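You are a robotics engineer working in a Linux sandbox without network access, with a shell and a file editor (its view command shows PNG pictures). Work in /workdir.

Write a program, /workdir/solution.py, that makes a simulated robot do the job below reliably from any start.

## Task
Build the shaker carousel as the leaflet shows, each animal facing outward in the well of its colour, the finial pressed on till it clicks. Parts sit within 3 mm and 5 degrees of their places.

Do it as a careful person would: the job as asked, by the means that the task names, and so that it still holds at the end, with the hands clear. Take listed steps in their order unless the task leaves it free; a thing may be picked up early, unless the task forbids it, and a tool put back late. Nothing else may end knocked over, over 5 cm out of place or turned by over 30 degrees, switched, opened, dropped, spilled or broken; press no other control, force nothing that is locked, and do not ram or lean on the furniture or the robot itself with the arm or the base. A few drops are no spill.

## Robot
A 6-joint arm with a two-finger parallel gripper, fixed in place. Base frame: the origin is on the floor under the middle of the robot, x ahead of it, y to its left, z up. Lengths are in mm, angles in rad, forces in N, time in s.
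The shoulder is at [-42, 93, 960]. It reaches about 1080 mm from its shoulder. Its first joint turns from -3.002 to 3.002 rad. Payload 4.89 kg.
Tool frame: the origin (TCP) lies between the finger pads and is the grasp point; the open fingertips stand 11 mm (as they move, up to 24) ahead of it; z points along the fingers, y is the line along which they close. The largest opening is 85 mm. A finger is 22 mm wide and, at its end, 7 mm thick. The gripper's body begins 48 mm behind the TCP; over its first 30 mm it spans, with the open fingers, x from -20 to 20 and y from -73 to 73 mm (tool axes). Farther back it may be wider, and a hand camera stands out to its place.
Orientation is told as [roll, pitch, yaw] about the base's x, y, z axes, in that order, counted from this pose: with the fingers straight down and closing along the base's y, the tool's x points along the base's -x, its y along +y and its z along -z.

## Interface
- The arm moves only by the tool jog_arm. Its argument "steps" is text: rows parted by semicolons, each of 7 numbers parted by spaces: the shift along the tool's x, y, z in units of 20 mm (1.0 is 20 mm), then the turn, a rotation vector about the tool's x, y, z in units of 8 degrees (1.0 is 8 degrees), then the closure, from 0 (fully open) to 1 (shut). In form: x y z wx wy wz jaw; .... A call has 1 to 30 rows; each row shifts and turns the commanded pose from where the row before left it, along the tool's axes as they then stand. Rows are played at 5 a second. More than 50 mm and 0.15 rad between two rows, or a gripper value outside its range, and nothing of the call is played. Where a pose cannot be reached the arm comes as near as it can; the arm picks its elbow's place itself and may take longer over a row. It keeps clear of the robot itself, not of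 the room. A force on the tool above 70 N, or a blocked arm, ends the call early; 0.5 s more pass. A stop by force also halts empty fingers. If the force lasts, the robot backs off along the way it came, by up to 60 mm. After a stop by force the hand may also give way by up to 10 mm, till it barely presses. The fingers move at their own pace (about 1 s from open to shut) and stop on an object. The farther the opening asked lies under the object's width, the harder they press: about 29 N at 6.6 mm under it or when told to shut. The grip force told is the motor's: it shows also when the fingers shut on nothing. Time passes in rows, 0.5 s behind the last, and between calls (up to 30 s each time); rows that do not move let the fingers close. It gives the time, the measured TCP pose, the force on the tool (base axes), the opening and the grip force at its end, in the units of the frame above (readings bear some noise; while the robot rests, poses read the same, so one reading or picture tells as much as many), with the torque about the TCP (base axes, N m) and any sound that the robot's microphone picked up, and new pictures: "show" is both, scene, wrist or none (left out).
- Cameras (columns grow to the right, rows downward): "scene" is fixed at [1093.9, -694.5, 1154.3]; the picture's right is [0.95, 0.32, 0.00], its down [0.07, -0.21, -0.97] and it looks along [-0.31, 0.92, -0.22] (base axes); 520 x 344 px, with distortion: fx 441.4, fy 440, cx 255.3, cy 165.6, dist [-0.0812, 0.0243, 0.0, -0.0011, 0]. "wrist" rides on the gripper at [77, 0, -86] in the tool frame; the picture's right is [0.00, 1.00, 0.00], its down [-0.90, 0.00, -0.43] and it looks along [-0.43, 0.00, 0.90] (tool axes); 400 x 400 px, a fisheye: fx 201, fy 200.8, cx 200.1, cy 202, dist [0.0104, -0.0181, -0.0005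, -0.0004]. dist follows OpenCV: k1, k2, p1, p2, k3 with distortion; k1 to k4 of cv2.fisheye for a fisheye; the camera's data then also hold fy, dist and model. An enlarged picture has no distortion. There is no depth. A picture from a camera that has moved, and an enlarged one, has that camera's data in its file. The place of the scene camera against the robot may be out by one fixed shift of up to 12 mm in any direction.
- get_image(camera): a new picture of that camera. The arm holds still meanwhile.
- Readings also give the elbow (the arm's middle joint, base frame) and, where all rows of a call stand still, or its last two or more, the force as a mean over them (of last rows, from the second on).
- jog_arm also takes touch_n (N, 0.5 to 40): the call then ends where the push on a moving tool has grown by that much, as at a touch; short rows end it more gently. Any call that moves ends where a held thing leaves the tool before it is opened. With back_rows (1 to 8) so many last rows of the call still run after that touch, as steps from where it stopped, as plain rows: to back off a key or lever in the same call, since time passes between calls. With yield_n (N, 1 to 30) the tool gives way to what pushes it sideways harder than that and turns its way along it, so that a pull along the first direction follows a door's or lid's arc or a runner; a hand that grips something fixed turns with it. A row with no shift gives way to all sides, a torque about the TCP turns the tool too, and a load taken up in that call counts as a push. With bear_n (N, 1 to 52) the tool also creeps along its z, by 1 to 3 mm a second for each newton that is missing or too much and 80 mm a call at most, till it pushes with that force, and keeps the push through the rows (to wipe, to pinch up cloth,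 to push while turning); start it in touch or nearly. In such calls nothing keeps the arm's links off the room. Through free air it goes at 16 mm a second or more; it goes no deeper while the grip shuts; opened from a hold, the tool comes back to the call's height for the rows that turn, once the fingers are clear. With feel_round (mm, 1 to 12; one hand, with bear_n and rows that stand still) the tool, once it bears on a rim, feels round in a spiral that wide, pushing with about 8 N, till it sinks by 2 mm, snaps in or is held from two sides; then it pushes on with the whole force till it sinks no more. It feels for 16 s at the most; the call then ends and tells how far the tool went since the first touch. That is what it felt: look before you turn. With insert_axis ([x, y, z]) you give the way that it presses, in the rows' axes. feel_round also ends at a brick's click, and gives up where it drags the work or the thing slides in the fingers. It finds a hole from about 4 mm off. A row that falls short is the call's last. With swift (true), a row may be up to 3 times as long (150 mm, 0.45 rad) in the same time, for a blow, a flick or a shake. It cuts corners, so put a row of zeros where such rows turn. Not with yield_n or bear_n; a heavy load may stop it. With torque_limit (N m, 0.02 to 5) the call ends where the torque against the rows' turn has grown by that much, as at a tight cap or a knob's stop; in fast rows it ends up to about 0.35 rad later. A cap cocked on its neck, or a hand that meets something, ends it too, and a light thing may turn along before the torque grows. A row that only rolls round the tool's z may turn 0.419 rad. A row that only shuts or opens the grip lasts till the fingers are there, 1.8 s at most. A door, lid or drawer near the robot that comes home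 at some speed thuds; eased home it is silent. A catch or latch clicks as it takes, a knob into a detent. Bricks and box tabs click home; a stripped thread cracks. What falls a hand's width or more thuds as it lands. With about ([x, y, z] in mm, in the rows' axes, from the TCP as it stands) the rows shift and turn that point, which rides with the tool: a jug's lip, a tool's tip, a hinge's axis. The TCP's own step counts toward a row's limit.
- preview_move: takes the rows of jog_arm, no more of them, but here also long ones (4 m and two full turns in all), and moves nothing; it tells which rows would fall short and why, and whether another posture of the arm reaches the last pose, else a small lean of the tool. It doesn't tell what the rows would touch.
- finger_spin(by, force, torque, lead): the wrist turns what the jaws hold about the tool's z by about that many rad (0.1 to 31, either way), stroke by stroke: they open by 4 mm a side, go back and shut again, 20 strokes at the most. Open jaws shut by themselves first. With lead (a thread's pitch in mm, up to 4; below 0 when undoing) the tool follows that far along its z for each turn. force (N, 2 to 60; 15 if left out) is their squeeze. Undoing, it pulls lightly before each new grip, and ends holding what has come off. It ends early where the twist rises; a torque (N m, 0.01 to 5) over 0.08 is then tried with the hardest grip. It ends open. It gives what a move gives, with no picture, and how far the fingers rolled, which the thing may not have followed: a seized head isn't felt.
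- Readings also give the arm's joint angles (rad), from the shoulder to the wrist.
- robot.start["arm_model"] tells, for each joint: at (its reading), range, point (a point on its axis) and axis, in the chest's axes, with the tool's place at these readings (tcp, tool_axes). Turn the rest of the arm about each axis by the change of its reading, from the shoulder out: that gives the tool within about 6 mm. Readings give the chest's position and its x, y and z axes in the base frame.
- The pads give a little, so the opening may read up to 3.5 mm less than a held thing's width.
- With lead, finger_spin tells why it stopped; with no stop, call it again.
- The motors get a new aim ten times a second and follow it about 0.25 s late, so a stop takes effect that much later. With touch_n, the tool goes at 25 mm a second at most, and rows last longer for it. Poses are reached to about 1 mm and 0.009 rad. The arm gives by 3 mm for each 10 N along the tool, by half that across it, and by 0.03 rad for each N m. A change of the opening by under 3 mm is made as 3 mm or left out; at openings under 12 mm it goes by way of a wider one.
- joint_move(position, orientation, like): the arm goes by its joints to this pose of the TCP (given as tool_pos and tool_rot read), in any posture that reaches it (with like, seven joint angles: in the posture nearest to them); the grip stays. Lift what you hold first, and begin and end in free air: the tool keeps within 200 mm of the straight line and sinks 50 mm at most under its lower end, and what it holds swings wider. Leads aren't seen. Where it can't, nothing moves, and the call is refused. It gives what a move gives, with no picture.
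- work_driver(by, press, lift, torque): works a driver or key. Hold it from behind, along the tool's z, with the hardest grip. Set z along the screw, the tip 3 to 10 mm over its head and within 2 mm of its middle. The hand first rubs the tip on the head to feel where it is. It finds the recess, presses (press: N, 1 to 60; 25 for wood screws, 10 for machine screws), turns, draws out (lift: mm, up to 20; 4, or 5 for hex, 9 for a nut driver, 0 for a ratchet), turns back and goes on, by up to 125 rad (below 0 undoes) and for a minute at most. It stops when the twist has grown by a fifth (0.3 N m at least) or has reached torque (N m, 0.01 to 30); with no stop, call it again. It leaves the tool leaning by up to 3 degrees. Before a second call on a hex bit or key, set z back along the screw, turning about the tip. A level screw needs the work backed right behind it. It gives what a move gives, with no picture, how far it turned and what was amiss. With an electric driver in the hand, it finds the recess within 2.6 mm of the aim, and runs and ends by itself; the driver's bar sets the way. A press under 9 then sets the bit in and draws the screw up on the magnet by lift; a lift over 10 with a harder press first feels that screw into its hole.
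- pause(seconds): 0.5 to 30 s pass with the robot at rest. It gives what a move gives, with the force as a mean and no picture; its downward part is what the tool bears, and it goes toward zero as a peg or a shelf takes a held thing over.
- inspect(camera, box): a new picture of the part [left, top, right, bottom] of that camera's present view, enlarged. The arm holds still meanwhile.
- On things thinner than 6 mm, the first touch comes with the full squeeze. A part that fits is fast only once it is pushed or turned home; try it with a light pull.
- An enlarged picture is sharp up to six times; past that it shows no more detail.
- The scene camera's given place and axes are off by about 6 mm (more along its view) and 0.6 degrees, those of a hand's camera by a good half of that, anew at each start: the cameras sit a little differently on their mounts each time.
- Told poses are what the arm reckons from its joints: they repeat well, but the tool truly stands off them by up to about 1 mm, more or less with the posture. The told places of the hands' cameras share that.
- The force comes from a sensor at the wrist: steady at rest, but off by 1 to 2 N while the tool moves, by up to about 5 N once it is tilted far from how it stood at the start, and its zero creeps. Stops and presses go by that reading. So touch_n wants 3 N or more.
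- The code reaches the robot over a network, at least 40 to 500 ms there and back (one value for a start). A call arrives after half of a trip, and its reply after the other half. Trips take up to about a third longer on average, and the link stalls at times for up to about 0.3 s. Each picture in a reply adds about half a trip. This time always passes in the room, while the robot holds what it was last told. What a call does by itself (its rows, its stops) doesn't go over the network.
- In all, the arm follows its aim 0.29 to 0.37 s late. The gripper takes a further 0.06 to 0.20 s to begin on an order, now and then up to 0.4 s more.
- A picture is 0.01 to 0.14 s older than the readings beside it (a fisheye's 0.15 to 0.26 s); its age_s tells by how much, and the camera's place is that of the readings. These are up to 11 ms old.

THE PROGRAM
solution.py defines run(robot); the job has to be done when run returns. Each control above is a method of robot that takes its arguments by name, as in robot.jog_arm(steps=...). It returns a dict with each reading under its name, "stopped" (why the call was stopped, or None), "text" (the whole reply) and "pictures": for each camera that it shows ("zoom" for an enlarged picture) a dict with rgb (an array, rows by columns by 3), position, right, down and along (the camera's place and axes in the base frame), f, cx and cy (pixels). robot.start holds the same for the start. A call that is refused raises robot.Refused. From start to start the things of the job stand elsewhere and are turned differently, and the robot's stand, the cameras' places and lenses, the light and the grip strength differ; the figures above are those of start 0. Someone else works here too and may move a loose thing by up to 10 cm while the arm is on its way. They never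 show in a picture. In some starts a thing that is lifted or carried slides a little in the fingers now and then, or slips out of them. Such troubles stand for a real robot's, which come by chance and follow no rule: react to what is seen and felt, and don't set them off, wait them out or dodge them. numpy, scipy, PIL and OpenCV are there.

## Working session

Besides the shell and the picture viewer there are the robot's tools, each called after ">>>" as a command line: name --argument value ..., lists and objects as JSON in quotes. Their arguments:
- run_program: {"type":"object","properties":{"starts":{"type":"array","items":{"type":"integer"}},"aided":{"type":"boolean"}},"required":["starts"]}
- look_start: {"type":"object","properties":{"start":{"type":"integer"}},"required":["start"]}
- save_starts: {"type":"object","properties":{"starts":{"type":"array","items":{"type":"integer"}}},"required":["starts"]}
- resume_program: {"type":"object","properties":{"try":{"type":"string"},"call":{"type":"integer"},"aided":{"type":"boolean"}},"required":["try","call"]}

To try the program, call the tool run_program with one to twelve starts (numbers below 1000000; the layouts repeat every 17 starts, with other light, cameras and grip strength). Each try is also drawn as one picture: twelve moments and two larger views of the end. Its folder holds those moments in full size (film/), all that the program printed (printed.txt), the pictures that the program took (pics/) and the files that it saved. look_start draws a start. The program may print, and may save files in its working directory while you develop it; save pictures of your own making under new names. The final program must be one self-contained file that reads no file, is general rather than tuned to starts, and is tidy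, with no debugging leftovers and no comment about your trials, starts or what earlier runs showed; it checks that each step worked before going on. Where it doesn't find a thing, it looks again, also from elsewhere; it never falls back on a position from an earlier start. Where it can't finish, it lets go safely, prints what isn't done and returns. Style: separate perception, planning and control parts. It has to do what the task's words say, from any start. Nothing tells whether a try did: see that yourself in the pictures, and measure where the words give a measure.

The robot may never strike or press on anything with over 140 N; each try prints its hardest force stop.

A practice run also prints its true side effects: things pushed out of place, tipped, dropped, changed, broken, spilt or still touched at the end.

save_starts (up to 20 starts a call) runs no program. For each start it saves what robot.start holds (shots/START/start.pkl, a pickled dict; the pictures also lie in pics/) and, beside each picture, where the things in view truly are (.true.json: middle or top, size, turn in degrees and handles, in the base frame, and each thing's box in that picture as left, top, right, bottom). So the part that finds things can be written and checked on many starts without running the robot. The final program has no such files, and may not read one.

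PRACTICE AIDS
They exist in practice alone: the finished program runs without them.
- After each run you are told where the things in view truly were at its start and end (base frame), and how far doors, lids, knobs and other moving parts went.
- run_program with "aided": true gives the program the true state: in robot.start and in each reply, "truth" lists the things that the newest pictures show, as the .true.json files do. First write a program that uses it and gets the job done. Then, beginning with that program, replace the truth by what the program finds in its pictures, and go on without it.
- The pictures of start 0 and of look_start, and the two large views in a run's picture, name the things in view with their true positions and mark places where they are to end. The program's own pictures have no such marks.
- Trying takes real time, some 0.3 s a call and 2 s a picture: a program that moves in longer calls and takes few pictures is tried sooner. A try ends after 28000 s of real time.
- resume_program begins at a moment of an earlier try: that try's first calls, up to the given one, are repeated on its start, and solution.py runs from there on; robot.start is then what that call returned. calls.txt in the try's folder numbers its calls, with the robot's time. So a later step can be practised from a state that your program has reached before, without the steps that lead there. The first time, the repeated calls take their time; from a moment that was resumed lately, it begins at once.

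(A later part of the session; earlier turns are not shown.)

```bash
cd /workdir; cat dev/p1_geometry.py dev/p2_kit.py dev/p2b_robot.py
```

```text
"""Builds the shaker carousel as its leaflet shows.

Parts of this file: geometry, the kit's shapes, perception, planning, control, and the job itself.
Lengths are in mm, angles in rad. A pose is a 4 x 4 matrix. A part's frame lies in the middle of its
underside, with z along its axis and, for an animal, x the way that it faces.
"""
import re
from collections import Counter
from dataclasses import dataclass, field
from functools import cached_property, lru_cache
from itertools import product

import cv2
import numpy as np
from scipy import ndimage
from scipy.optimize import linear_sum_assignment
from scipy.spatial import cKDTree
from scipy.spatial.transform import Rotation

# ======================================================================================================
# Geometry
# ======================================================================================================

UP = np.array([0.0, 0.0, 1.0])


def norm(v):
    return np.sqrt(np.einsum("...i,...i", v, v))


def unit(v):
    v = np.asarray(v, float)
    return v / (norm(v)[..., None] + 1e-12)


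def wrap(angle):
    return (angle + np.pi) % (2 * np.pi) - np.pi


def heading(angle):
    return np.array([np.cos(angle), np.sin(angle), 0.0])


def azimuth(v):
    return np.arctan2(v[1], v[0])


def turn(vector):
    return Rotation.from_rotvec(vector).as_matrix()


def turn_vector(matrix):
    return Rotation.from_matrix(matrix).as_rotvec()


def frame(position=(0, 0, 0), axes=np.eye(3)):
    pose = np.eye(4)
    pose[:3, :3], pose[:3, 3] = axes, position
    return pose


def standing(position, yaw=0.0):
    return frame(position, turn(yaw * UP))


def shifted(pose, shift):
    return frame(pose[:3, 3] + shift, pose[:3, :3])


def raised(pose, height):
    return shifted(pose, height * UP)


def turned_about(pose, point, vector):
    axes = turn(vector)
    return frame(point + axes @ (pose[:3, 3] - point), axes @ pose[:3, :3])


def inverse(pose):
    return np.linalg.inv(pose)


def apply(pose, points):
    return np.asarray(points, float) @ pose[:3, :3].T + pose[:3, 3]


def yaw_of(pose):
    return np.arctan2(pose[1, 0] - pose[0, 1], pose[0, 0] + pose[1, 1])


def tilt_of(pose):
    return np.arccos(np.clip(pose[2, 2], -1, 1))


def is_near(pose, other):
    return norm(pose[:3, 3] - other[:3, 3]) < 10 and norm(turn_vector(pose[:3, :3].T @ other[:3, :3])) < 0.25


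def across(axis):
    """Two unit vectors square to an axis and to each other."""
    first = unit(np.cross(axis, UP if abs(axis[2]) < 0.9 else [0, 1, 0]))
    return first, np.cross(axis, first)


def circle(count):
    angles = np.arange(count) * 2 * np.pi / count
    return np.stack([np.cos(angles), np.sin(angles)], 1)


class Ball:
    """An ellipsoid, pitched about y, then rolled about x and turned about z (degrees)."""

    def __init__(self, x, y, z, rx, ry, rz, pitch=0.0, roll=0.0, yaw=0.0):
        self.centre, self.radii = np.array([x, y, z], float), np.array([rx, ry, rz], float)
        self.axes = Rotation.from_euler("yxz", [pitch, roll, yaw], degrees=True).as_matrix()
        self.circle = circle(int(np.clip(5 * self.radii.mean(), 8, 64)))

    def outline(self, eye):
        eye = (eye - self.centre) @ self.axes / self.radii
        first, second = across(unit(eye))
        size = np.sqrt(max(1 - 1 / (eye @ eye), 0))
        points = eye / (eye @ eye) + size * self.circle @ [first, second]
        tangents = self.circle @ [second, -first]
        return self.centre + points * self.radii @ self.axes.T, tangents * self.radii @ self.axes.T

    def hides(self, points, eye):
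        scale = self.axes / (self.radii - 0.1)
        start, way = (points - self.centre) @ scale, (eye - points) @ scale
        share = np.clip(-(start * way).sum(1) / (way * way).sum(1), 0, 1)
        return norm(start + share[:, None] * way) < 1

    def skin(self, spacing):
        count = int(4 * np.pi * self.radii.mean() ** 2 / spacing ** 2) + 6
        height = (np.arange(count) + 0.5) * 2 / count - 1
        angle, ring = np.arange(count) * 2.399963, np.sqrt(1 - height ** 2)
        sphere = np.stack([ring * np.cos(angle), ring * np.sin(angle), height], 1)
        return self.centre + sphere * self.radii @ self.axes.T


class Cone:
    """A cylinder or a cut cone between two points. Ends that blend into other solids show no rim."""

    def __init__(self, x0, y0, z0, r0, x1, y1, z1, r1, rims=True):
        self.start, end = np.array([x0, y0, z0], float), np.array([x1, y1, z1], float)
        self.length, self.axis = norm(end - self.start), unit(end - self.start)
        self.radius, self.slope = r0, (r1 - r0) / self.length
        self.plane = np.array(across(self.axis))
        self.rims = [Ring(*centre, r, self.axis) for centre, r in ((self.start, r0), (end, r1)) if rims]
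        self.stations = np.arange(1, self.length - 0.5, 1.5)[:, None]

    def outline(self, eye):
        curves = [(np.zeros((0, 3)),) * 2] + [rim.outline(eye) for rim in self.rims]
        side = self.plane @ (eye - self.start)
        cosine = (self.radius + self.slope * (eye - self.start) @ self.axis) / (norm(side) + 1e-9)
        if abs(cosine) < 1:
            for angle in azimuth(side) + np.arccos(cosine) * np.array([-1, 1]):
                out = heading(angle)[:2] @ self.plane
                line = self.axis + self.slope * out
                points = self.start + self.radius * out + self.stations * line
                curves.append((points, np.broadcast_to(line, points.shape)))
        return [np.vstack(column) for column in zip(*curves)]

    def hides(self, points, eye):
        start, way = points - self.start, eye - points
        height, climb = start @ self.axis, way @ self.axis + 1e-9
        ends = np.sort([(0.05 - height) / climb, (self.length - 0.05 - height) / climb], 0)
        enter, leave = np.maximum(ends[0], 0), np.minimum(ends[1], 1)
        side, drift = start @ self.plane.T, way @ self.plane.T
        radius, growth = self.radius - 0.1 + self.slope * height, self.slope * climb
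        a = (drift * drift).sum(1) - growth ** 2
        b = (side * drift).sum(1) - radius * growth
        shares = np.array([enter, leave, np.clip(-b / (a + 1e-12), enter, leave)])
        outside = a * shares ** 2 + 2 * b * shares + (side * side).sum(1) - radius ** 2
        return (enter < leave) & (outside.min(0) < 0)

    def skin(self, spacing):
        end = self.radius + self.slope * self.length
        steps = int(self.length * np.hypot(1, self.slope) / spacing) + 2
        levels = [(h, self.radius + self.slope * h) for h in np.linspace(0, self.length, steps)]
        levels += [(self.length, r) for r in np.arange(end - spacing, 0, -spacing)]
        return np.vstack([self.start + h * self.axis + r * circle(int(6.3 * r / spacing) + 4) @ self.plane
                          for h, r in levels])


class Cup(Cone):
    """An upright ring wall round a floor."""

    def __init__(self, x, y, floor, rim, inner, outer):
        super().__init__(x, y, floor, outer, x, y, rim, outer)
        self.inner = inner
        self.rims += [Ring(x, y, floor, inner), Ring(x, y, rim, inner)]

    def hides(self, points, eye):
        start, way = points - self.start, eye - points
        leaving = start + way * np.maximum((self.length - start[:, 2:]) / way[:, 2:], 0)
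        through_mouth = np.maximum(norm(start[:, :2]), norm(leaving[:, :2])) < self.inner + 0.1
        return super().hides(points, eye) & ~through_mouth


class Ring:
    """A circular edge that hides nothing: the mouth of a hole, the border of a stripe."""

    def __init__(self, x, y, z, radius, axis=UP):
        first, second = across(axis)
        around = circle(int(np.clip(4 * radius, 12, 72)))
        self.points = [x, y, z] + radius * around @ [first, second]
        self.tangents = around @ [second, -first]

    def outline(self, eye):
        return self.points, self.tangents


class Line:
    """A straight edge that hides nothing."""

    def __init__(self, x0, y0, z0, x1, y1, z1):
        self.points = np.linspace([x0, y0, z0], [x1, y1, z1], 14)
        self.tangents = np.broadcast_to(self.points[1] - self.points[0], self.points.shape)

    def outline(self, eye):
        return self.points, self.tangents


class Box:
    """A box along the axes of its frame."""

    def __init__(self, low, high):
        self.low, self.high = np.minimum(low, high), np.maximum(low, high)

    def hides(self, points, eye):
        way = eye - points + 1e-9
        ends = np.sort([(self.low - points) / way, (self.high - points) / way], 0)
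        return np.maximum(ends[0].max(1), 0) < np.minimum(ends[1].min(1), 1)

    def skin(self, spacing):
        """Only the corners, whatever the spacing."""
        return np.stack(np.meshgrid(*zip(self.low, self.high)), -1).reshape(-1, 3)

    def distance(self, points):
        """Distance of points from the box; below zero inside it."""
        beyond = np.maximum(self.low - points, points - self.high)
        return norm(np.maximum(beyond, 0)) + np.minimum(beyond.max(1), 0)


class Shape:
    """A rigid thing made of solids, with further edges drawn on them. It rests on the first, standing or lying."""

    def __init__(self, solids, marks=()):
        self.solids, self.marks = list(solids), list(marks)
        self.skin, self.sole = np.vstack([solid.skin(4.0) for solid in self.solids]), self.solids[0].skin(4.0)
        self.height, self.radius = self.skin[:, 2].max(), norm(self.skin[:, :2]).max()
        self.middle = UP * (self.height + self.skin[:, 2].min()) / 2
        self.reach = norm(self.skin - self.middle).max()

    def hides(self, points, eye):
        return np.any([solid.hides(points, eye) for solid in self.solids], 0)

    def outline(self, eye):
        """The edges seen from a point of the shape's frame, as points and tangents."""
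        curves = [piece.outline(eye) for piece in self.solids + self.marks]
        points, tangents = (np.vstack(column) for column in zip(*curves))
        seen = ~self.hides(points, eye)
        return points[seen], unit(tangents[seen])


# ======================================================================================================
# The kit
# ======================================================================================================

def lathe(*levels, rims=True):
    """A turned body from its radius at several heights."""
    return [Cone(0, 0, z0, r0, 0, 0, z1, r1, rims) for (z0, r0), (z1, r1) in zip(levels, levels[1:])]


def pair(x, y, z, rx, ry, rz, pitch=0.0, roll=0.0):
    """An ellipsoid and its mirror image."""
    return [Ball(x, side * y, z, rx, ry, rz, pitch, side * roll) for side in (1, -1)]


def limbs(x0, y0, z0, r0, x1, y1, z1, r1):
    """A cone and its mirror image."""
    return [Cone(x0, side * y0, z0, r0, x1, side * y1, z1, r1, False) for side in (1, -1)]


def shaker(*solids):
    return Shape(lathe((0, 18.4), (6.8, 18.4)) + list(solids))


def sitting(*solids):
    """The body that cat, dog and fox share."""
    return shaker(
        Ball(0, 0, 21.8, 17.6, 16.8, 16.6), *lathe((25.5, 17.2), (53.3, 9.5), rims=False),
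        Ball(3.1, 0, 63.2, 12.2, 13.4, 12.5), *pair(14.7, 5.9, 67.5, 1.2, 1.4, 1.4),
        *pair(13.6, 7, 26.6, 3.7, 4.3, 15.4), *pair(15.2, 8.9, 11.8, 6.7, 4.8, 4.3),
        *pair(-1.2, 13.4, 18.1, 9.6, 5.1, 11.4, 0, -4), *solids)


def column(radius, height, pin, top):
    stripes = [Ring(0, 0, z, radius) for z in (6.9, 11.4, height - 12.6, height - 8.1)]
    return Shape(lathe((0, radius), (height - 0.5, radius)) + lathe((height - 0.5, pin), (top - 0.7, pin)),
                 stripes + [Ring(0, 0, 0, 4.7)])


def ring_of_wells(radius, *paints):
    """The frames of a tray's wells, anticlockwise: x points outward."""
    angles = np.arange(len(paints)) * 2 * np.pi / len(paints)
    return {paint: standing(radius * heading(angle) + UP * WELL_FLOOR, angle) for paint, angle in zip(paints, angles)}


def tray(radius, hole, wells):
    walls = [Cup(*pose[:2, 3], WELL_FLOOR, WELL_RIM, 19.5, 24.6) for pose in wells.values()]
    return Shape(lathe((0, radius), (WELL_FLOOR, radius)) + lathe((WELL_FLOOR, 16), (27.9, 16)) + walls,
                 [Ring(0, 0, 27.9, hole)])


def canopy():
    stripes = [Line(*(82 * way + 8.1 * UP), *(32 * way + 17.9 * UP))
               for way in map(heading, np.arange(16) * np.pi / 8)]
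    return Shape(lathe((0, 84.2), (7.7, 84.2), (21.4, 14.2), (34.7, 14.2)), stripes + [Ring(0, 0, 34.7, 3.8)])


def finial():
    knob = lathe((11, 10.9), (14.3, 5), (19.5, 8.2), rims=False) + lathe((22.5, 8.1), (27, 5.9), rims=False)
    return Shape(lathe((0, 10.9), (11, 10.9)) + knob + [Ball(0, 0, 21, 8.6, 8.6, 4.5), Ball(0, 0, 26, 5.9, 5.9, 5.3)],
                 [Ring(0, 0, 0, 4.3)])


@dataclass(eq=False, repr=False)
class Part:
    name: str
    shape: Shape
    colour: tuple                       # red, green and blue, as shares of the table's
    grip: tuple = None                  # lowest and highest level for the pads, and the width there
    carrier: "Part" = None              # the part that it rests on
    seat: np.ndarray = None             # its pose on that part
    lead_in: float = 0.0                # how far above its seat it meets the pin or the well's rim
    folds: int = 0                      # its edges look the same so many times in a turn; 0: always
    spots: list = field(default_factory=list)       # places and colours that tell those turns apart
    is_animal: bool = False

    @property
    def is_disc(self):
        return self.shape.radius > 50

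    @property
    def guide(self):
        """The part whose pin or well takes it."""
        return FOOT if self is LARGE_TRAY else self.carrier

    @property
    def hides_guide(self):
        """Whether, with this part held over its seat, the camera sees the guide not at all or only edge on."""
        return self.is_disc or self is FINIAL

    def width(self, direction):
        """Its width at the grip, between pads that are turned so far from its flanks."""
        low, high, flanks = self.grip
        skin = self.shape.skin[(self.shape.skin[:, 2] > low) & (self.shape.skin[:, 2] < high)]
        growth = np.abs(skin @ heading(direction + np.pi / 2)).max() - np.abs(skin[:, 1]).max()
        return flanks + 2 * max(growth, 0) * self.is_animal

    @property
    def storey(self):
        """The height of its underside in the finished carousel."""
        return self.carrier.storey + self.seat[2, 3] if self.carrier else 0.0


WELL_FLOOR, WELL_RIM = 6.5, 11.5
LARGE_WELLS = ring_of_wells(85.0, "white", "pink", "orange", "blue", "brown", "green", "black")
SMALL_WELLS = ring_of_wells(53.1, "yellow", "purple", "red", "teal")

POINTED_EARS = limbs(1.6, 8.1, 70.7, 5, 1.6, 10.7, 81.1, 0.4)
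THIN_TAIL = Cone(-17.7, 9.4, 21.5, 2.3, -15.2, 6.5, 39.7, 2.3, False)
CAT = sitting(Ball(13.6, 0, 60, 4.4, 7.1, 5.3), Ball(18, 0, 61.9, 1.9, 1.8, 2), *POINTED_EARS, THIN_TAIL)
DOG = sitting(Ball(14.6, 0, 60.1, 8.9, 6.6, 5.5), Ball(24.1, 0, 61.8, 1.9, 1.8, 2),
              *pair(1.5, 14.4, 62.5, 6.4, 2.9, 10.2), THIN_TAIL)
FOX = sitting(Ball(15.5, 0, 60.6, 8.7, 3.9, 4, -3), Ball(24.1, 0, 61.8, 1.9, 1.8, 2), *POINTED_EARS,
              Ball(-15.1, 7.9, 29.4, 4.3, 5.7, 19.5), Ball(-14.6, 8, 45.7, 3.5, 4, 6.2))
HEN = shaker(
    Ball(-1.5, 0, 22.5, 17.4, 15.2, 14.4), *pair(-1.7, 13.8, 25.3, 12.9, 3.1, 7.9, 3, -4),
    Ball(9.6, 0, 41.9, 7.2, 7.4, 14.5), Ball(10.2, 0, 55.1, 7.7, 7, 7.3), Ball(18.7, 0, 55.1, 2.9, 1.5, 1.2),
    Ball(17.7, 0, 48.8, 1.4, 1.3, 3.5), Ball(6.4, 0, 62.7, 2.4, 1.3, 3.6), Ball(10.5, 0, 64.3, 2.4, 1.3, 3.6),
    Ball(14.7, 0, 62.7, 2.4, 1.3, 3.6), *pair(14.5, 5.7, 57, 1.3, 1.2, 1.4),
    Ball(-16.2, 0, 38.4, 3.4, 2.2, 11.1, -10), *pair(-15.6, 5.1, 36.6, 3.7, 2.1, 11.3, -13, -13))
PIG = shaker(
    Ball(-3.2, 0, 27.2, 16.1, 13.3, 12.9), Ball(10.7, 0, 30.7, 8.4, 8.9, 9), Ball(18.9, 0, 29.2, 2.2, 4.7, 3.5),
    *pair(16.3, 3.9, 35.6, 1.3, 1.4, 1.3), *pair(10.5, 6.7, 40.2, 1.8, 2.9, 4, 0, -19),
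    *limbs(8, 6.8, 6, 3.1, 8, 6.8, 21, 3.1), *limbs(-11.5, 6.6, 6, 3.1, -11.5, 6.6, 21, 3.1),
    Ball(-20.3, 0, 31.3, 2.4, 0.8, 2.7))
RABBIT = shaker(
    Ball(-2.7, 0, 20.7, 14.9, 13.2, 14.3), Ball(4.4, 0, 25.2, 7.9, 10, 11.1), Ball(9.4, 0, 39.2, 10, 8.6, 8),
    Ball(18.6, 0, 40.5, 1.2, 1.2, 1.2), *pair(4, 4.4, 57.9, 2.1, 3, 14, -14, -7),
    *pair(-4, 11.3, 17, 10.6, 4.6, 9), *pair(10.6, 6.5, 10.8, 6.3, 3.6, 3.4), Ball(-17.5, 0, 17.5, 4.2, 4.3, 4.3))
BEAR = shaker(
    Ball(-1.6, 0, 27.9, 13.1, 14.6, 19.8), Cone(-1.3, 0, 6, 10.8, -1.1, 0, 13.5, 11, False),
    *lathe((42.8, 10.5), (46, 10.7), rims=False), Ball(0.7, 0, 56.8, 11.4, 12.8, 12.1),
    Ball(11.6, 0, 53.7, 5.1, 5.4, 4.4), Ball(16.2, 0, 55.3, 2, 1.9, 1.9), *pair(11.4, 4.8, 61, 1.4, 1.3, 1.3),
    *pair(0, 9.6, 67.4, 2.2, 4.1, 4.3), *pair(5, 13.6, 34.4, 3.9, 3.7, 10.4, -28),
    *pair(8.7, 9.6, 13, 8.5, 5.2, 5.2), Ball(9.8, 0, 28, 3.4, 8.8, 11.9))
OWL = shaker(
    *lathe((6.8, 12.4), (19.2, 16), (49, 15.3), rims=False), Ball(0, 0, 49.5, 15.2, 15.1, 17),
    *pair(2.4, 9.8, 64.6, 2.2, 2.2, 5.9, 0, -25), *pair(13.3, 6.5, 51.3, 2.4, 6.7, 6.8),
    *pair(15.2, 6.4, 51.2, 1.6, 3.6, 3.6), Ball(16.3, 0, 44.8, 1.8, 1.5, 3.7),
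    *pair(-2.6, 15.1, 30.8, 9.3, 3, 15.7), *pair(13.1, 4.8, 9, 3.7, 3.2, 2.5))

WOOD = (1.34, 0.97, 0.61)
PAINTS = {
    "white": (1.16, 0.98, 0.86), "pink": (1.27, 0.78, 0.76), "orange": (0.94, 0.51, 0.30),
    "blue": (0.44, 0.51, 0.66), "brown": (0.57, 0.40, 0.32), "green": (0.53, 0.61, 0.38),
    "black": (0.29, 0.27, 0.27), "yellow": (1.09, 0.82, 0.37), "purple": (0.63, 0.43, 0.58),
    "red": (0.74, 0.32, 0.28), "teal": (0.41, 0.57, 0.53)}


def level(height):
    return frame(UP * height)


def animal(name, shape, grip, carrier):
    paint = name.split()[0]
    return Part(name, shape, PAINTS[paint], grip, carrier, {**LARGE_WELLS, **SMALL_WELLS}[paint],
                lead_in=WELL_RIM - WELL_FLOOR, folds=1, is_animal=True)


def well_spots(wells):
    return [(pose[:3, 3], PAINTS[paint]) for paint, pose in wells.items()]


FOOT = Part("foot", Shape(lathe((0, 95), (14.7, 95), (20, 90.1)) + lathe((20, 3.9), (75.5, 3.9))),
            (0.74, 0.44, 0.30))
BEARING = Part("bearing", Shape(lathe((0, 21), (9.6, 21)), [Ring(0, 0, 9.6, 4.5)]), (1.23, 0.86, 0.32),
               (2.5, 10, 42), FOOT, level(20), 56)
LARGE_TRAY = Part("large tray", tray(113, 4.2, LARGE_WELLS), WOOD,
                  (13, 28, 32), BEARING, level(10), 46, 7, well_spots(LARGE_WELLS))
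THICK_COLUMN = Part("thick column", column(14.9, 66, 4.8, 112), (0.81, 0.38, 0.32),
                    (46, 66, 30), LARGE_TRAY, level(28), 18)
SMALL_TRAY = Part("small tray", tray(79.8, 4.9, SMALL_WELLS), WOOD,
                  (13, 28, 32), THICK_COLUMN, level(66), 46, 4, well_spots(SMALL_WELLS))
THIN_COLUMN = Part("thin column", column(12.4, 64, 3.8, 109), (0.45, 0.50, 0.59),
                   (43, 64, 25), SMALL_TRAY, level(28), 18)
CANOPY = Part("canopy", canopy(), (1.10, 0.70, 0.60), (23, 35, 28.4), THIN_COLUMN, level(64), 45, 16,
              [(60 * heading((index + 0.5) * np.pi / 8) + 12.4 * UP, PAINTS[("red", "white")[index % 2]])
               for index in range(16)])
FINIAL = Part("finial", finial(), (0.79, 0.58, 0.27), (4, 13, 22), CANOPY, level(35), 10)

# In this order the shakers keep their tray nearly balanced.
LOWER_SHAKERS = [
    animal("white hen", HEN, (12, 34, 33.5), LARGE_TRAY),
    animal("blue rabbit", RABBIT, (10, 30, 31.5), LARGE_TRAY),
    animal("green owl", OWL, (16, 45, 36), LARGE_TRAY),
    animal("pink pig", PIG, (16, 38, 26.6), LARGE_TRAY),
    animal("brown bear", BEAR, (18, 44, 34.5), LARGE_TRAY),
    animal("black cat", CAT, (14, 32, 37), LARGE_TRAY),
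    animal("orange fox", FOX, (14, 32, 37), LARGE_TRAY)]
UPPER_SHAKERS = [
    animal("yellow hen", HEN, (12, 34, 33.5), SMALL_TRAY),
    animal("red dog", DOG, (14, 32, 37), SMALL_TRAY),
    animal("purple owl", OWL, (16, 45, 36), SMALL_TRAY),
    animal("teal bear", BEAR, (18, 44, 34.5), SMALL_TRAY)]
STEPS = [BEARING, LARGE_TRAY, *LOWER_SHAKERS, THICK_COLUMN, SMALL_TRAY, *UPPER_SHAKERS, THIN_COLUMN, CANOPY, FINIAL]
PARTS = [FOOT] + STEPS
DECKS = {FOOT: 20.0, LARGE_TRAY: WELL_FLOOR, SMALL_TRAY: WELL_FLOOR, CANOPY: 13.0}     # where a fallen thing may rest


# ======================================================================================================
# The robot's body
# ======================================================================================================

FULL_OPENING = 85.2
PAD_WIDTH, PAD_LENGTH = 22.0, 37.5
FINGERS_DOWN = np.diag([-1.0, 1.0, -1.0])


def tool_axes(yaw, lean=0.0):
    """Fingers down, then leant towards the heading yaw; the camera is on the side away from it."""
    return turn(yaw * UP) @ turn([0, -lean, 0]) @ FINGERS_DOWN


def fingertip(opening):
    """How far the fingertips stand ahead of the TCP."""
    return np.sqrt(57.5 ** 2 - (opening / 2 - 5.7) ** 2) - 33


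@lru_cache(None)
def hand(opening):
    """The gripper without its camera, in the tool frame."""
    gap, tip = opening / 2, fingertip(opening)
    boxes = [Box([-20, -42, -100], [20, 42, -47]), Box([-38, -38, -200], [38, 38, -95]),
             Box([-56, -20, -120], [-30, 20, -80])]
    for side in (1, -1):
        boxes += [Box([-11, side * gap, tip], [11, side * (gap + 7.5), tip - 7]),
                  Box([-11, side * gap, tip - 7], [11, side * (gap + 14), tip - PAD_LENGTH]),
                  Box([-19, side * gap, tip - PAD_LENGTH], [19, side * (gap + 15), tip - 58]),
                  Box([-15, side * (gap + 15), tip - 43], [15, side * (gap + 34), tip - 58]),
                  Box([-20, side * gap * 0.75, tip - 58], [20, side * (63 + opening / 8), -82])]
    return Shape(boxes)


CAMERA = Shape([Box([35, -15, -125], [96, 15, -79])])


@dataclass
class Posture:
    swing: float
    pitch: float                        # of the wrist
    bend: float
    roll: float
    span: float                         # from the shoulder to the wrist
    joints: np.ndarray                  # their places, from the elbow on

    @property
    def angles(self):
        return np.array([self.swing, self.pitch, self.bend, self.roll])

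    @property
    def room(self):
        """How far the arm is from the nearest of its limits: 0 is at the limit, 1 is a safe margin."""
        rooms = [2.95 - abs(self.swing), 1.63 - abs(self.pitch - 0.275), 1.27 - abs(self.bend - np.pi / 2),
                 3.05 - abs(self.roll)]
        return min(min(rooms) / 0.05, (816 - self.span) / 8, (self.span - 290) / 8)


class Linkage:
    """The arm's joints, elbow up."""

    UPPER_ARM, FOREARM, SIDESTEP, WRIST, TOOL = 425.0, 392.0, 134.0, 100.0, 242.0
    THICKNESS = 50.0

    def __init__(self, start):
        self.shoulder = np.array(start["chest position"]) + start["arm_model"]["point"][0]

    def bearing(self, point):
        return azimuth(point - self.shoulder)

    def radius(self, point):
        return norm((point - self.shoulder)[..., :2])

    def point(self, bearing, radius, height):
        return np.append((self.shoulder + radius * heading(bearing))[:2], height)

    def solve(self, pose):
        x, _, z = pose[:3, :3].T
        wrist = pose[:3, 3] - self.TOOL * z - self.shoulder
        swing = azimuth(wrist) - np.arcsin(min(self.SIDESTEP / norm(wrist[:2]), 1))
        ahead, side = heading(swing), heading(swing + np.pi / 2)
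        link = unit(np.cross(z, side))
        knuckle = wrist - self.WRIST * link
        span = np.hypot(knuckle @ ahead, knuckle[2])
        rise = np.arctan2(knuckle[2], knuckle @ ahead) + np.arccos(np.clip(
            (span ** 2 + self.UPPER_ARM ** 2 - self.FOREARM ** 2) / (2 * span * self.UPPER_ARM), -1, 1))
        elbow = self.UPPER_ARM * (np.cos(rise) * ahead + np.sin(rise) * UP)
        joints = self.shoulder + [elbow, knuckle - self.SIDESTEP * side, knuckle, wrist]
        return Posture(swing, np.arctan2(link[2], link @ ahead), np.arccos(side @ z),
                       np.arctan2(np.cross(x, link) @ z, -link @ x), span, joints)

    def reaches(self, pose, room=1.0):
        return self.solve(pose).room > room

    @staticmethod
    def axes(swing, pitch, bend, roll):
        side = heading(swing + np.pi / 2)
        link = np.cos(pitch) * heading(swing) + np.sin(pitch) * UP
        z = np.cos(bend) * side + np.sin(bend) * np.cross(side, link)
        x = -np.cos(roll) * link - np.sin(roll) * np.cross(z, link)
        return np.column_stack([x, np.cross(z, x), z])

    def sweep(self, first, last):
        """Poses from one to the other, swinging about the arm's stand, the wrist within its range."""
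        angles = [self.solve(pose).angles for pose in (first, last)]
        places = [np.array([self.bearing(p), self.radius(p), p[2]]) for p in (first[:3, 3], last[:3, 3])]
        count = int(max(norm(last[:3, 3] - first[:3, 3]) / 15, np.abs(angles[1] - angles[0]).max() / 0.1)) + 2
        return [frame(self.point(*place), self.axes(*turns))
                for place, turns in zip(np.linspace(*places, count), np.linspace(*angles, count))]
```

```bash
cd /workdir; cat dev/p4_planning.py dev/p5_control.py
```

```text
# ======================================================================================================
# Planning
# ======================================================================================================

@dataclass
class Load:
    part: Part
    pose: np.ndarray                    # in the tool frame
    opening: int                        # of the fingers when they took it
    taken_at: np.ndarray                # the tool's pose then, from the point of the table under the part
    support: float = 0.5                # how well its outline fitted when it was last measured

    @property
    def is_secure(self):
        """Whether the pads still reach the part's grip."""
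        nearest = apply(self.pose, np.outer(self.part.grip[:2], UP))[:, 2].min()
        return nearest < fingertip(self.part.grip[2])


@dataclass
class Transfer:
    grasp: np.ndarray                   # the tool's pose in the part's frame
    opening: int                        # of the fingers on the way in and out


@dataclass
class Target:
    """Where a part may be put: poses, each with a cost."""
    goals: list
    base: Part = None                   # what it will stand on, if not the table
    steepest: float = np.pi             # how far the hand may lean from the part's axis


def grasp_on(part, pose, direction, lean, ground):
    """The tool's pose in a part's frame that lays the pads on its grip, or None where the ground is in the way."""
    low, high, width = part.grip
    sine, tip = abs(np.sin(lean)), fingertip(width)
    aside, back = np.clip(15 * lean, -5, 5), 10 * sine
    axes = tool_axes(direction, lean)
    height = low + back * np.cos(lean) + (PAD_WIDTH / 2 - abs(aside)) * sine
    grasp = frame(height * UP - axes @ [aside, 0, tip - back], axes)
    corners = apply(pose @ grasp, [[side * PAD_WIDTH / 2, 0, tip] for side in (1, -1)])
    grasp = shifted(grasp, max(ground + 2 - corners[:, 2].min(), 0) * pose[2, :3])
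    return grasp if apply(inverse(grasp), (high - 1) * UP)[2] < tip - 4 else None


def pinch_at(point, width, yaw, lean, ground):
    """The tool's pose that takes a low point between the pads, or None where the ground is in the way."""
    aside, axes = np.clip(15 * lean, -5, 5), tool_axes(yaw, lean)
    depth = (point[2] - ground - 2 - (PAD_WIDTH / 2 - abs(aside)) * abs(np.sin(lean))) / np.cos(lean)
    return frame(point - axes @ [aside, 0, fingertip(width) - min(depth, 15)], axes) if depth > 3 else None


def retreat(tool):
    """Poses that lead back along the fingers, as from under a rim, and then up."""
    return [shifted(tool, rise * UP - back * tool[:3, 2])
            for back, rise in ((12, 0), (25, 0), (40, 0), (40, 35), (40, 70), (40, 110))]


class Planner:
    """Finds viewpoints, grasps and routes on which hand, arm and load keep clear of everything known."""

    FAR = 30.0                          # clearances beyond this are not told apart
    CRUISE = 125.0                      # over the table: above any loose part, even one that has been moved
    SHOVE = 60.0                        # how far a part is pushed out of a tight place
    LEANS = np.array([0, 0.17, 0.35, 0.52, 0.7, 0.87, 1.0, 1.13, 1.3, 1.57])

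    def __init__(self, linkage, bench):
        self.linkage, self.bench = linkage, bench
        self.failures = []              # tool poses at which a grasp has failed

    def clearances(self, tool, opening, points, load=None):
        """How far the robot and its load stay from the points, and how far from the table."""
        joints = self.linkage.solve(tool).joints
        bodies = [hand(opening), CAMERA]
        lowest = min(apply(tool, body.skin)[:, 2].min() for body in bodies)
        if load:
            lowest = min(lowest, apply(tool @ load.pose, load.part.shape.skin[::3])[:, 2].min())
        arm_lowest = joints[:, 2].min() - self.linkage.THICKNESS
        gap, tall = self.FAR, points[points[:, 2] > arm_lowest - self.FAR]
        for start, end in zip(joints, joints[1:]):
            share = np.clip((tall - start) @ (end - start) / norm(end - start) ** 2, 0, 1)
            gap = (norm(tall - start - share[:, None] * (end - start)) - self.linkage.THICKNESS).min(initial=gap)
        local = apply(inverse(tool), points[points[:, 2] > lowest - self.FAR])
        near = local[(np.abs(local[:, 1]) < 90 + self.FAR) & (np.abs(local[:, 0] - 20) < 80 + self.FAR)]
        for box in (box for body in bodies for box in body.solids):
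            gap = box.distance(near).min(initial=gap)
        if load:
            local, shape = apply(inverse(load.pose), local), load.part.shape
            beside, beyond = norm(local[:, :2]) - shape.radius, np.abs(local[:, 2] - shape.middle[2]) - shape.middle[2]
            gap = np.maximum(beside, beyond).min(initial=gap)
        return gap, min(lowest, arm_lowest) - self.bench.height

    def is_clear(self, tool, opening, points, load=None):
        """Whether there is room to travel through this pose."""
        gap, height = self.clearances(tool, opening, points, load)
        return gap > 18 and height > self.CRUISE

    def is_free(self, tool, opening, points, load=None):
        return self.linkage.reaches(tool, 2.0) and self.is_clear(tool, opening, points, load)

    def aloft(self, pose, height):
        """The pose raised to a height, and drawn in as far as the arm's reach needs."""
        pose = raised(pose, max(height - pose[2, 3], 0))
        inward = -heading(self.linkage.bearing(pose[:3, 3]))
        choices = (shifted(pose, step * inward) for step in range(0, 200, 8))
        return next((choice for choice in choices if self.linkage.solve(choice).span < 808), pose)

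    def route(self, start, goal, opening, load=None):
        """Legs from start to goal: up, across as low as is safe, and down. None if there is no way."""
        points = self.bench.obstacles()
        for height in np.arange(min(start[2, 3], goal[2, 3]), self.bench.height + 520, 20):
            ends = self.aloft(start, height), self.aloft(goal, height)
            path = [self.aloft(pose, 0) for pose in self.linkage.sweep(*ends)]
            if (all(self.linkage.reaches(pose, 0.2) for pose in path)
                    and all(self.is_clear(pose, opening, points, load) for pose in path[1:])):
                path = self.lowered(path, min(start[2, 3], goal[2, 3]), opening, load) if load else path
                return [path[:1], path[1:], [goal]]
        return None

    def lowered(self, path, limit, opening, load):
        """A path brought down towards a height as far as the things under it allow, so that nothing falls far."""
        points = np.vstack([self.bench.obstacles(), self.bench.leeway()])

        def room_below(pose):
            drop = 0
            while pose[2, 3] - drop - 8 > limit and self.linkage.reaches(raised(pose, -drop - 8), 0.2):
                gap, height = self.clearances(raised(pose, -drop - 8), opening, points, load)
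                if gap < 14 or height < 25:
                    break
                drop += 8
            return drop

        drops = ndimage.minimum_filter1d([room_below(pose) for pose in path], 5)
        return [raised(pose, -drop) for pose, drop in zip(path, drops)]

    def viewpoint(self, part, margin, tool, mount, opening, load=None, unlike=None):
        """A tool pose near the present one for a slanting, open view of a part, from another side than unlike."""
        shape, pose, screens = part.shape, self.bench.poses[part], self.bench.screens(part)
        middle, points = apply(pose, shape.middle), self.bench.obstacles()
        bearing, roll = self.linkage.bearing(middle), self.linkage.solve(tool).roll
        candidates = []
        for yaw, lean, slant, farther in product(np.linspace(-2.8, 2.8, 13), (0, 0.25, 0.5, 0.75),
                                                 (0.4, -0.2, -0.4) if load else (0.4,), (0, 50, 110, 180)):
            axes = tool_axes(bearing + yaw, lean)
            ray = axes @ [-np.sin(slant), 0, np.cos(slant)]
            eye = middle - (190 + 0.7 * (shape.reach + margin) + farther) * ray
            cost = 0.1 * abs(yaw + roll) + 2 * abs(lean + slant - 0.68) + farther / 150
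            if unlike is not None:
                cost += 3 * max(ray @ unit(middle - unlike) - 0.7, 0) / 0.3
            candidates.append((cost, frame(eye - axes @ mount[:3, 3], axes), eye))
        best, best_cost = None, np.inf
        for cost, candidate, eye in sorted(candidates, key=lambda entry: entry[0]):
            if cost >= best_cost:
                break
            if self.is_free(candidate, opening, points, load):
                outline = apply(pose, shape.outline(apply(inverse(pose), eye))[0])[::2]
                blinds = [(hand(opening), candidate)] + ([(load.part.shape, candidate @ load.pose)] if load else [])
                beside = unit(outline - eye) @ (candidate @ mount)[:3, 2] < np.cos(0.95)
                cost += 8 * np.mean(beside | hidden(outline, eye, blinds + screens))
                if cost < best_cost:
                    best, best_cost = candidate, cost
        return best

    def crowding(self, tool, opening, firm, others, rise):
        """The cost of going straight down to a tool pose: infinite where the hand would touch something."""
        if not (self.linkage.reaches(tool) and self.linkage.reaches(raised(tool, rise))):
            return np.inf
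        if any(min(self.clearances(raised(tool, step), opening, firm)) < 1 for step in (0, 10, 22, 40)):
            return np.inf
        gap = min(self.clearances(raised(tool, step), opening, others)[0] for step in (0, 20, 45))
        return np.inf if gap < 3 else max(12 - gap, 0) ** 2 / 25

    def floor(self, part):
        """The level above which the fingertips stay at a part: on a tray, that of the wells' rims."""
        ground = self.bench.ground(part)
        lies_on_disc = ground > self.bench.height and not is_upright(self.bench.poses[part])
        return ground + lies_on_disc * (WELL_RIM - WELL_FLOOR)

    def grasps(self, part):
        """Grasps by which a part can be held upright: cost, tool pose in the part's frame, and width."""
        pose, ground, found = self.bench.poses[part], self.floor(part), []
        for direction, lean in product(np.arange(48) * np.pi / 24, np.union1d(self.LEANS, -self.LEANS)):
            axes = pose[:3, :3] @ tool_axes(direction, lean)
            slant = np.arccos(np.clip(-axes[2, 2], -1, 1))
            if abs(axes[2, 1]) < 0.07 + (tilt_of(pose) if is_upright(pose) else 0) and slant < 1.6:
                grasp = grasp_on(part, pose, direction, lean, ground)
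                if grasp is not None and self.linkage.reaches(pose @ grasp):
                    cost = 2 * abs(lean) + 2 * slant + 0.1 * abs(self.linkage.solve(pose @ grasp).roll)
                    if part.is_animal:
                        cost += 4 * abs(np.sin(direction)) + 0.3 * (1 + np.cos(direction))
                    found.append((cost, grasp, part.width(direction)))
        return found

    def pinches(self, part):
        """Grasps of a lying part, across it or from end to end, that only serve to lay it elsewhere."""
        pose, ground, found = self.bench.poses[part], self.floor(part), []
        heights = [np.mean(part.grip[:2])] + ([32, 12] if part in (THICK_COLUMN, THIN_COLUMN) else [])
        holds = [(rank, height, part.grip[2], 0) for rank, height in enumerate(heights)]
        holds += [(3, part.shape.middle[2], part.shape.height, np.pi / 2)]
        leans = np.union1d(self.LEANS[:-2], -self.LEANS[:-2])
        for (cost, height, width, yaw), flip, lean in product(holds, (0, np.pi), leans):
            tool = pinch_at(apply(pose, height * UP), width, azimuth(pose[:3, 2]) + yaw + flip, lean, ground)
            if tool is not None and width < FULL_OPENING - 11 and self.linkage.reaches(tool):
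                cost += 2 * abs(lean) + 0.1 * abs(self.linkage.solve(tool).roll)
                found.append((cost, inverse(pose) @ tool, width))
        return found

    def surroundings(self, part, base):
        """Points that the hand may come very close to, and points that it keeps clear of."""
        firm = [other for other in self.bench.poses if other is base or other.is_disc and other is not part]
        return self.bench.points(firm), self.bench.obstacles(part, *firm)

    def best_goal(self, part, transfer, target, roll, limit=np.inf):
        """The best of a target's goals for a grasp and the wrist's present roll, with its cost, if below the limit."""
        options, best = [], None
        for cost, goal in target.goals:
            posture = self.linkage.solve(goal @ transfer.grasp)
            if posture.room > 1:
                strain = 0.3 * abs(posture.bend - np.pi / 2) + 25 * max(abs(posture.roll) - 2.85, 0)
                options.append((cost + strain + 0.1 * abs(posture.roll - roll), goal))
        around = self.surroundings(part, target.base) if options else None
        for cost, goal in sorted(options, key=lambda entry: entry[0]):
            if cost >= limit:
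                break
            cost += self.crowding(goal @ transfer.grasp, transfer.opening, *around, part.lead_in + 30)
            if cost < limit:
                best, limit = goal, cost
        return best, limit

    def transfer(self, part, target):
        """The best way to take a part so that it can be put at the target, or None."""
        pose, best, best_cost = self.bench.poses[part], None, np.inf
        if self.bench.over(part):
            return None
        around = self.surroundings(part, None if is_upright(pose) else part)
        grasps = self.grasps(part) if all(is_upright(goal) for _, goal in target.goals) else self.pinches(part)
        for cost, grasp, width in sorted(grasps, key=lambda entry: entry[0]):
            if cost >= best_cost:
                break
            if -grasp[2, 2] < np.cos(target.steepest) or any(is_near(pose @ grasp, tool) for tool in self.failures):
                continue
            extra, opening = min((self.crowding(pose @ grasp, opening, *around, 60) + extra, opening)
                                 for opening, extra in ((min(round(width + 16), 85), 0), (round(width + 9), 1)))
            if cost + extra < best_cost:
                transfer, roll = Transfer(grasp, opening), self.linkage.solve(pose @ grasp).roll
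                goal, rest = self.best_goal(part, transfer, target, roll, best_cost - cost - extra)
                if goal is not None:
                    best, best_cost = transfer, cost + extra + rest
        return best

    def seat_of(self, part):
        turns = 1 if part.is_animal or part is SMALL_TRAY else 8 if part is CANOPY else 16
        goals = [(0, pose) for pose in spun(self.bench.seat(part), *np.arange(turns) * 2 * np.pi / turns)]
        return Target(goals, part.carrier, 0.55 if part.is_animal else 1.6 if part is FINIAL else 1.05)

    def room_gauge(self, part):
        """A function for how far points are, seen from above, from the carousel and from all else but a part."""
        others, axis = cKDTree(self.bench.obstacles(part)[:, :2]), self.bench.poses[FOOT][:2, 3]
        return lambda points: np.minimum(others.query(points[..., :2])[0],
                                         norm(points[..., :2] - axis) - LARGE_TRAY.shape.radius)

    def parking_for(self, part, near, attitude=np.eye(4)):
        """Free places on the table, if possible well within reach, away from the carousel and close to a point.
        A part that has to lie there lies across the arm's reach, with room for a leaning hand beyond its top."""
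        chart, room_at = self.bench.chart, self.room_gauge(part)
        radius, places = norm(apply(attitude, part.shape.skin)[:, :2]).max(), chart.places[::8, ::8].reshape(-1, 3)
        room, inland = room_at(places) - radius, chart.inland(places) - radius
        shortfalls = [18 - room, 30 - inland, (85 - room) / 15, (np.abs(self.linkage.radius(places) - 655) - 135) / 5]
        costs = norm((places - near)[:, :2]) / 200 + np.maximum(shortfalls, 0).sum(0)
        free = np.flatnonzero(np.minimum(room, inland) > (5 if part.is_disc else 15))
        goals = []
        for index, yaw in product(free[np.argsort(costs[free])[:120:4]], np.arange(12) * np.pi / 6):
            cost, goal = costs[index], standing(places[index], yaw) @ attitude
            if not is_upright(goal):
                cost += 2 * abs(goal[:3, 2] @ heading(self.linkage.bearing(places[index])))
                cost += np.maximum(90 - room_at(apply(goal, np.outer([100, 180], UP))), 0).sum() / 20
            goals.append((cost, goal))
        return Target(goals)

    def shove(self, part):
        """For a part on the table that cannot be taken where it is: the tool's poses before and after the shut
        fingers have pushed it into the open, or closer. None if there is no such way."""
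        bench, room_at = self.bench, self.room_gauge(part)
        own, place = bench.points([part]), place_of(part, bench.poses[part])
        others, everything = bench.obstacles(part), bench.obstacles()

        def merit(point):
            return min(room_at(point), bench.chart.inland(point) - 30, 70) - max(self.linkage.radius(point) - 800, 0)

        to_carousel, options = (bench.poses[FOOT][:3, 3] - place)[:2], []
        towards = azimuth(to_carousel) if norm(to_carousel) < 180 else self.linkage.bearing(place)
        for way in map(heading, np.arange(36) * np.pi / 18):
            gain = merit(place + self.SHOVE * way) - merit(place)
            if gain > 10 and bench.ground(part) == bench.height and not part.is_disc:
                options += [(lean - gain / 20, way, turn(lean * heading(towards + aside - np.pi / 2)) @ tool_axes(yaw))
                            for lean, aside, yaw in product((0.1, 0.25, 0.5, 0.8, 1.05), (0, -0.8, 0.8),
                                                            towards + np.arange(8) * np.pi / 4)]
        for _, way, axes in sorted(options, key=lambda option: option[0]):
            tip = place - (((place - own) @ way).max() + 22) * way
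            first = frame(tip - fingertip(0) * axes[:, 2] * [1, 1, 0] + (3 - (hand(0).skin @ axes[2]).min()) * UP, axes)
            push = [shifted(first, step * way) for step in np.linspace(0, self.SHOVE + 12, 7)]
            checks = [*product([first, *retreat(first)], [everything]), *product(push + retreat(push[-1]), [others])]
            if not any(is_near(first, tool) for tool in self.failures) and all(
                    self.linkage.reaches(tool) and min(self.clearances(tool, 0, near)) > 2 for tool, near in checks):
                return first, push[-1]
        return None

    def in_the_way(self, part):
        """The loose parts that have fallen on the carousel, stand where a part has to come down, or lie where it
        would box them in."""
        def intrudes(other):
            points = apply(inverse(self.bench.seat(part)), self.bench.points([other]))
            if part is LARGE_TRAY and not is_upright(self.bench.poses[other]):
                return norm(points[:, :2]).min() < part.shape.radius + 65
            return np.any((norm(points[:, :2]) < part.shape.radius + 7) & (points[:, 2] > -7))

        return [other for other in self.bench.loose()
                if other is not part and (self.bench.is_astray(other) or intrudes(other))]

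    def blockers(self, part):
        """Of the fewest parts that have to go so that a part can be taken, those that bear nothing; nearest first."""
        bench, pose = self.bench, self.bench.poses[part]
        middle, over, choices = apply(pose, part.shape.middle), bench.over(part), []
        movable = {other: bench.points([other]) for other, at in bench.poses.items()
                   if other is not part and norm((at[:3, 3] - middle)[:2]) < 250
                   and (other.is_animal or other not in bench.built or at[2, 3] > bench.ground(part) + 2)}
        fixed, nothing = bench.obstacles(*movable), np.zeros((0, 3))

        def blocks(other, tool, opening):
            around = (movable[other], nothing) if other.is_disc else (nothing, movable[other])
            return other in over or self.crowding(tool, opening, *around, 60) == np.inf

        grasps = self.grasps(part) + ([] if is_upright(pose) else self.pinches(part))
        for _, grasp, width in sorted(grasps, key=lambda entry: entry[0])[:150]:
            tool, opening = pose @ grasp, round(width + 9)
            if set(over) <= set(movable) and self.crowding(tool, opening, fixed, nothing, 60) < np.inf:
                direct = [other for other in movable if blocks(other, tool, opening)]
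                choices.append(set(direct).union(*map(bench.riders, direct)))
        fewest = min((choice for choice in choices if choice and FINIAL not in choice & set(bench.built)),
                     key=len, default=[])
        return sorted((other for other in fewest if not bench.riders(other)),
                      key=lambda other: norm(bench.points([other]) - middle).min())


# ======================================================================================================
# Control
# ======================================================================================================

def pose_of(reading):
    return frame(reading["tool_pos"], Rotation.from_euler("xyz", reading["tool_rot"]).as_matrix() @ FINGERS_DOWN)


class Arm:
    """Moves the tool to poses of the base frame."""

    ROWS_PER_CALL = 30

    def __init__(self, robot):
        self.robot, self.reading = robot, robot.start
        self.aim, self.closure = self.pose, 0.0
        self.has_heard_click = False

    @property
    def pose(self):
        return pose_of(self.reading)

    @property
    def opening(self):
        return self.reading["grip_width"]

    @property
    def is_holding(self):
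        return self.closure == 1 and self.opening > 5

    def play(self, rows, **options):
        steps = "; ".join(" ".join(f"{value:.5f}" for value in (*row, self.closure)) for row in rows)
        self.reading = self.robot.jog_arm(steps=steps, **options)
        self.has_heard_click |= bool(re.search(r"heard:.*(snap|click)", self.reading["text"]))
        return not self.reading["stopped"]

    def follow(self, *legs, speed=200.0, rest=0, **options):
        """Goes along the legs, each a list of poses; tells whether it came to the end without being stopped.
        Rows are relative, so after rows of rest the reckoning starts afresh from the measured pose."""
        path = [self.aim]
        for leg in legs:
            path += self.timed([path[-1], *leg], speed)[len(path) == 1:]
        path += [path[-1]] * rest
        for begin in range(0, len(path) - 1, self.ROWS_PER_CALL):
            piece = path[begin:begin + self.ROWS_PER_CALL + 1]
            steps = [inverse(a) @ b for a, b in zip(piece, piece[1:])]
            rows = [[*step[:3, 3] / 20, *np.degrees(turn_vector(step[:3, :3])) / 8] for step in steps]
            if not self.play(rows, **options) or norm(self.pose[:3, 3] - piece[-1][:3, 3]) > 15:
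                self.aim = self.aim_after_stop(piece)
                return False
            self.aim = piece[-1]
        if rest:
            self.aim = self.pose
        return True

    def aim_after_stop(self, path):
        """After a touch the commanded pose stays on its path; after other stops it is the measured one."""
        if "row's line" not in (self.reading["stopped"] or ""):
            return self.pose
        place, choices = self.pose[:3, 3], []
        for first, last in zip(path, path[1:]):
            way = last[:3, 3] - first[:3, 3]
            choices.append(shifted(first, way * np.clip((place - first[:3, 3]) @ way / (way @ way + 1e-9), 0, 1)))
        return min(choices, key=lambda pose: norm(pose[:3, 3] - place))

    @staticmethod
    def timed(poses, speed):
        """The same path as one pose for each row."""
        turns = [turn_vector(a[:3, :3].T @ b[:3, :3]) for a, b in zip(poses, poses[1:])]
        shifts = np.diff([pose[:3, 3] for pose in poses], axis=0)
        rows = np.maximum(norm(shifts) / (speed / 5), norm(turns) / min(0.14, speed / 600)) + 1e-6
        ends, path = np.append(0, np.cumsum(rows)), []
        for time in np.linspace(0, ends[-1], int(ends[-1]) + 2):
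            leg = min(np.searchsorted(ends, time, "right"), len(rows)) - 1
            share = (time - ends[leg]) / rows[leg]
            path.append(frame(poses[leg][:3, 3] + share * shifts[leg], poses[leg][:3, :3] @ turn(share * turns[leg])))
        return path

    def feel_for_hole(self, width):
        """Bears straight down and feels round till what is held sinks in."""
        self.play(np.zeros((10, 6)), bear_n=8, feel_round=width, insert_axis=(-self.aim[2, :3]).tolist())
        self.aim = self.pose

    def set_opening(self, opening):
        self.closure = float(np.clip(1 - opening / FULL_OPENING, 0, 1))
        self.play(np.zeros((2, 6)))


class Eye:
    """Takes enlarged pictures with the hand's camera."""

    WIDE = [85, 50, 315, 240]

    def __init__(self, robot, arm):
        self.robot, self.arm = robot, arm
        self.fisheye = robot.start["pictures"]["wrist"]
        self.mount = Mount(inverse(arm.pose) @ camera_pose(self.fisheye))

    def picture(self, box):
        picture = self.robot.inspect(camera="wrist", box=[int(round(edge)) for edge in box])["pictures"]["zoom"]
        tool = frame(self.arm.pose[:3, 3], camera_pose(picture)[:3, :3] @ self.mount.told[:3, :3].T)
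        return View(picture, tool, self.mount, round(self.arm.opening))

    def wide(self):
        return self.picture(self.WIDE)

    def close_up(self, points, margin):
        """A picture of these points, with a margin round them."""
        seen = apply(inverse(self.arm.pose @ self.mount.pose), points)
        angle = np.minimum(np.arctan2(norm(seen[:, :2]), seen[:, 2]), 1.0)
        pixels = self.fisheye["f"] * angle[:, None] * unit(seen[:, :2]) + [self.fisheye["cx"], self.fisheye["cy"]]
        border = self.fisheye["f"] * margin / np.median(norm(seen))
        low, high = np.clip([pixels.min(0) - border, pixels.max(0) + border], [30, 5], [370, 275])
        middle, half = (low + high) / 2, np.clip((high - low) / 2, 20, 105)
        return self.picture([*np.maximum(middle - half, 0), *(middle + half)])


class Trouble(Exception):
    """A step has not gone as planned."""


class NoWay(Trouble):
    """The hand cannot get to where it is wanted."""


class Mishap(Trouble):
    """A fall or a knock, which may have upset what is built."""


class Pilot:
    """Takes the hand, and what it holds, along planned routes."""

    def __init__(self, arm, planner):
        self.arm, self.planner, self.load = arm, planner, None

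    def travel(self, goal):
        legs = self.planner.route(self.arm.aim, goal, round(self.arm.opening), self.load)
        if legs is None:
            raise NoWay("there is no free way")
        if not self.arm.follow(*legs, speed=130 if self.load else 200, rest=1):
            self.check_load()
            raise Mishap("the arm was stopped on its way")

    def check_load(self):
        """After a stop: do the fingers still close on the load?"""
        if self.load:
            self.arm.set_opening(0)
            if not self.arm.is_holding:
                part, self.load = self.load.part, None
                self.planner.bench.last_seen[part] = self.arm.pose[:3, 3]
                raise Mishap(f"the {part.name} has slipped out of the fingers")

    def carried(self):
        """The load as a screen, if there is one."""
        return [(self.load.part.shape, self.arm.pose @ self.load.pose)] if self.load else []
```

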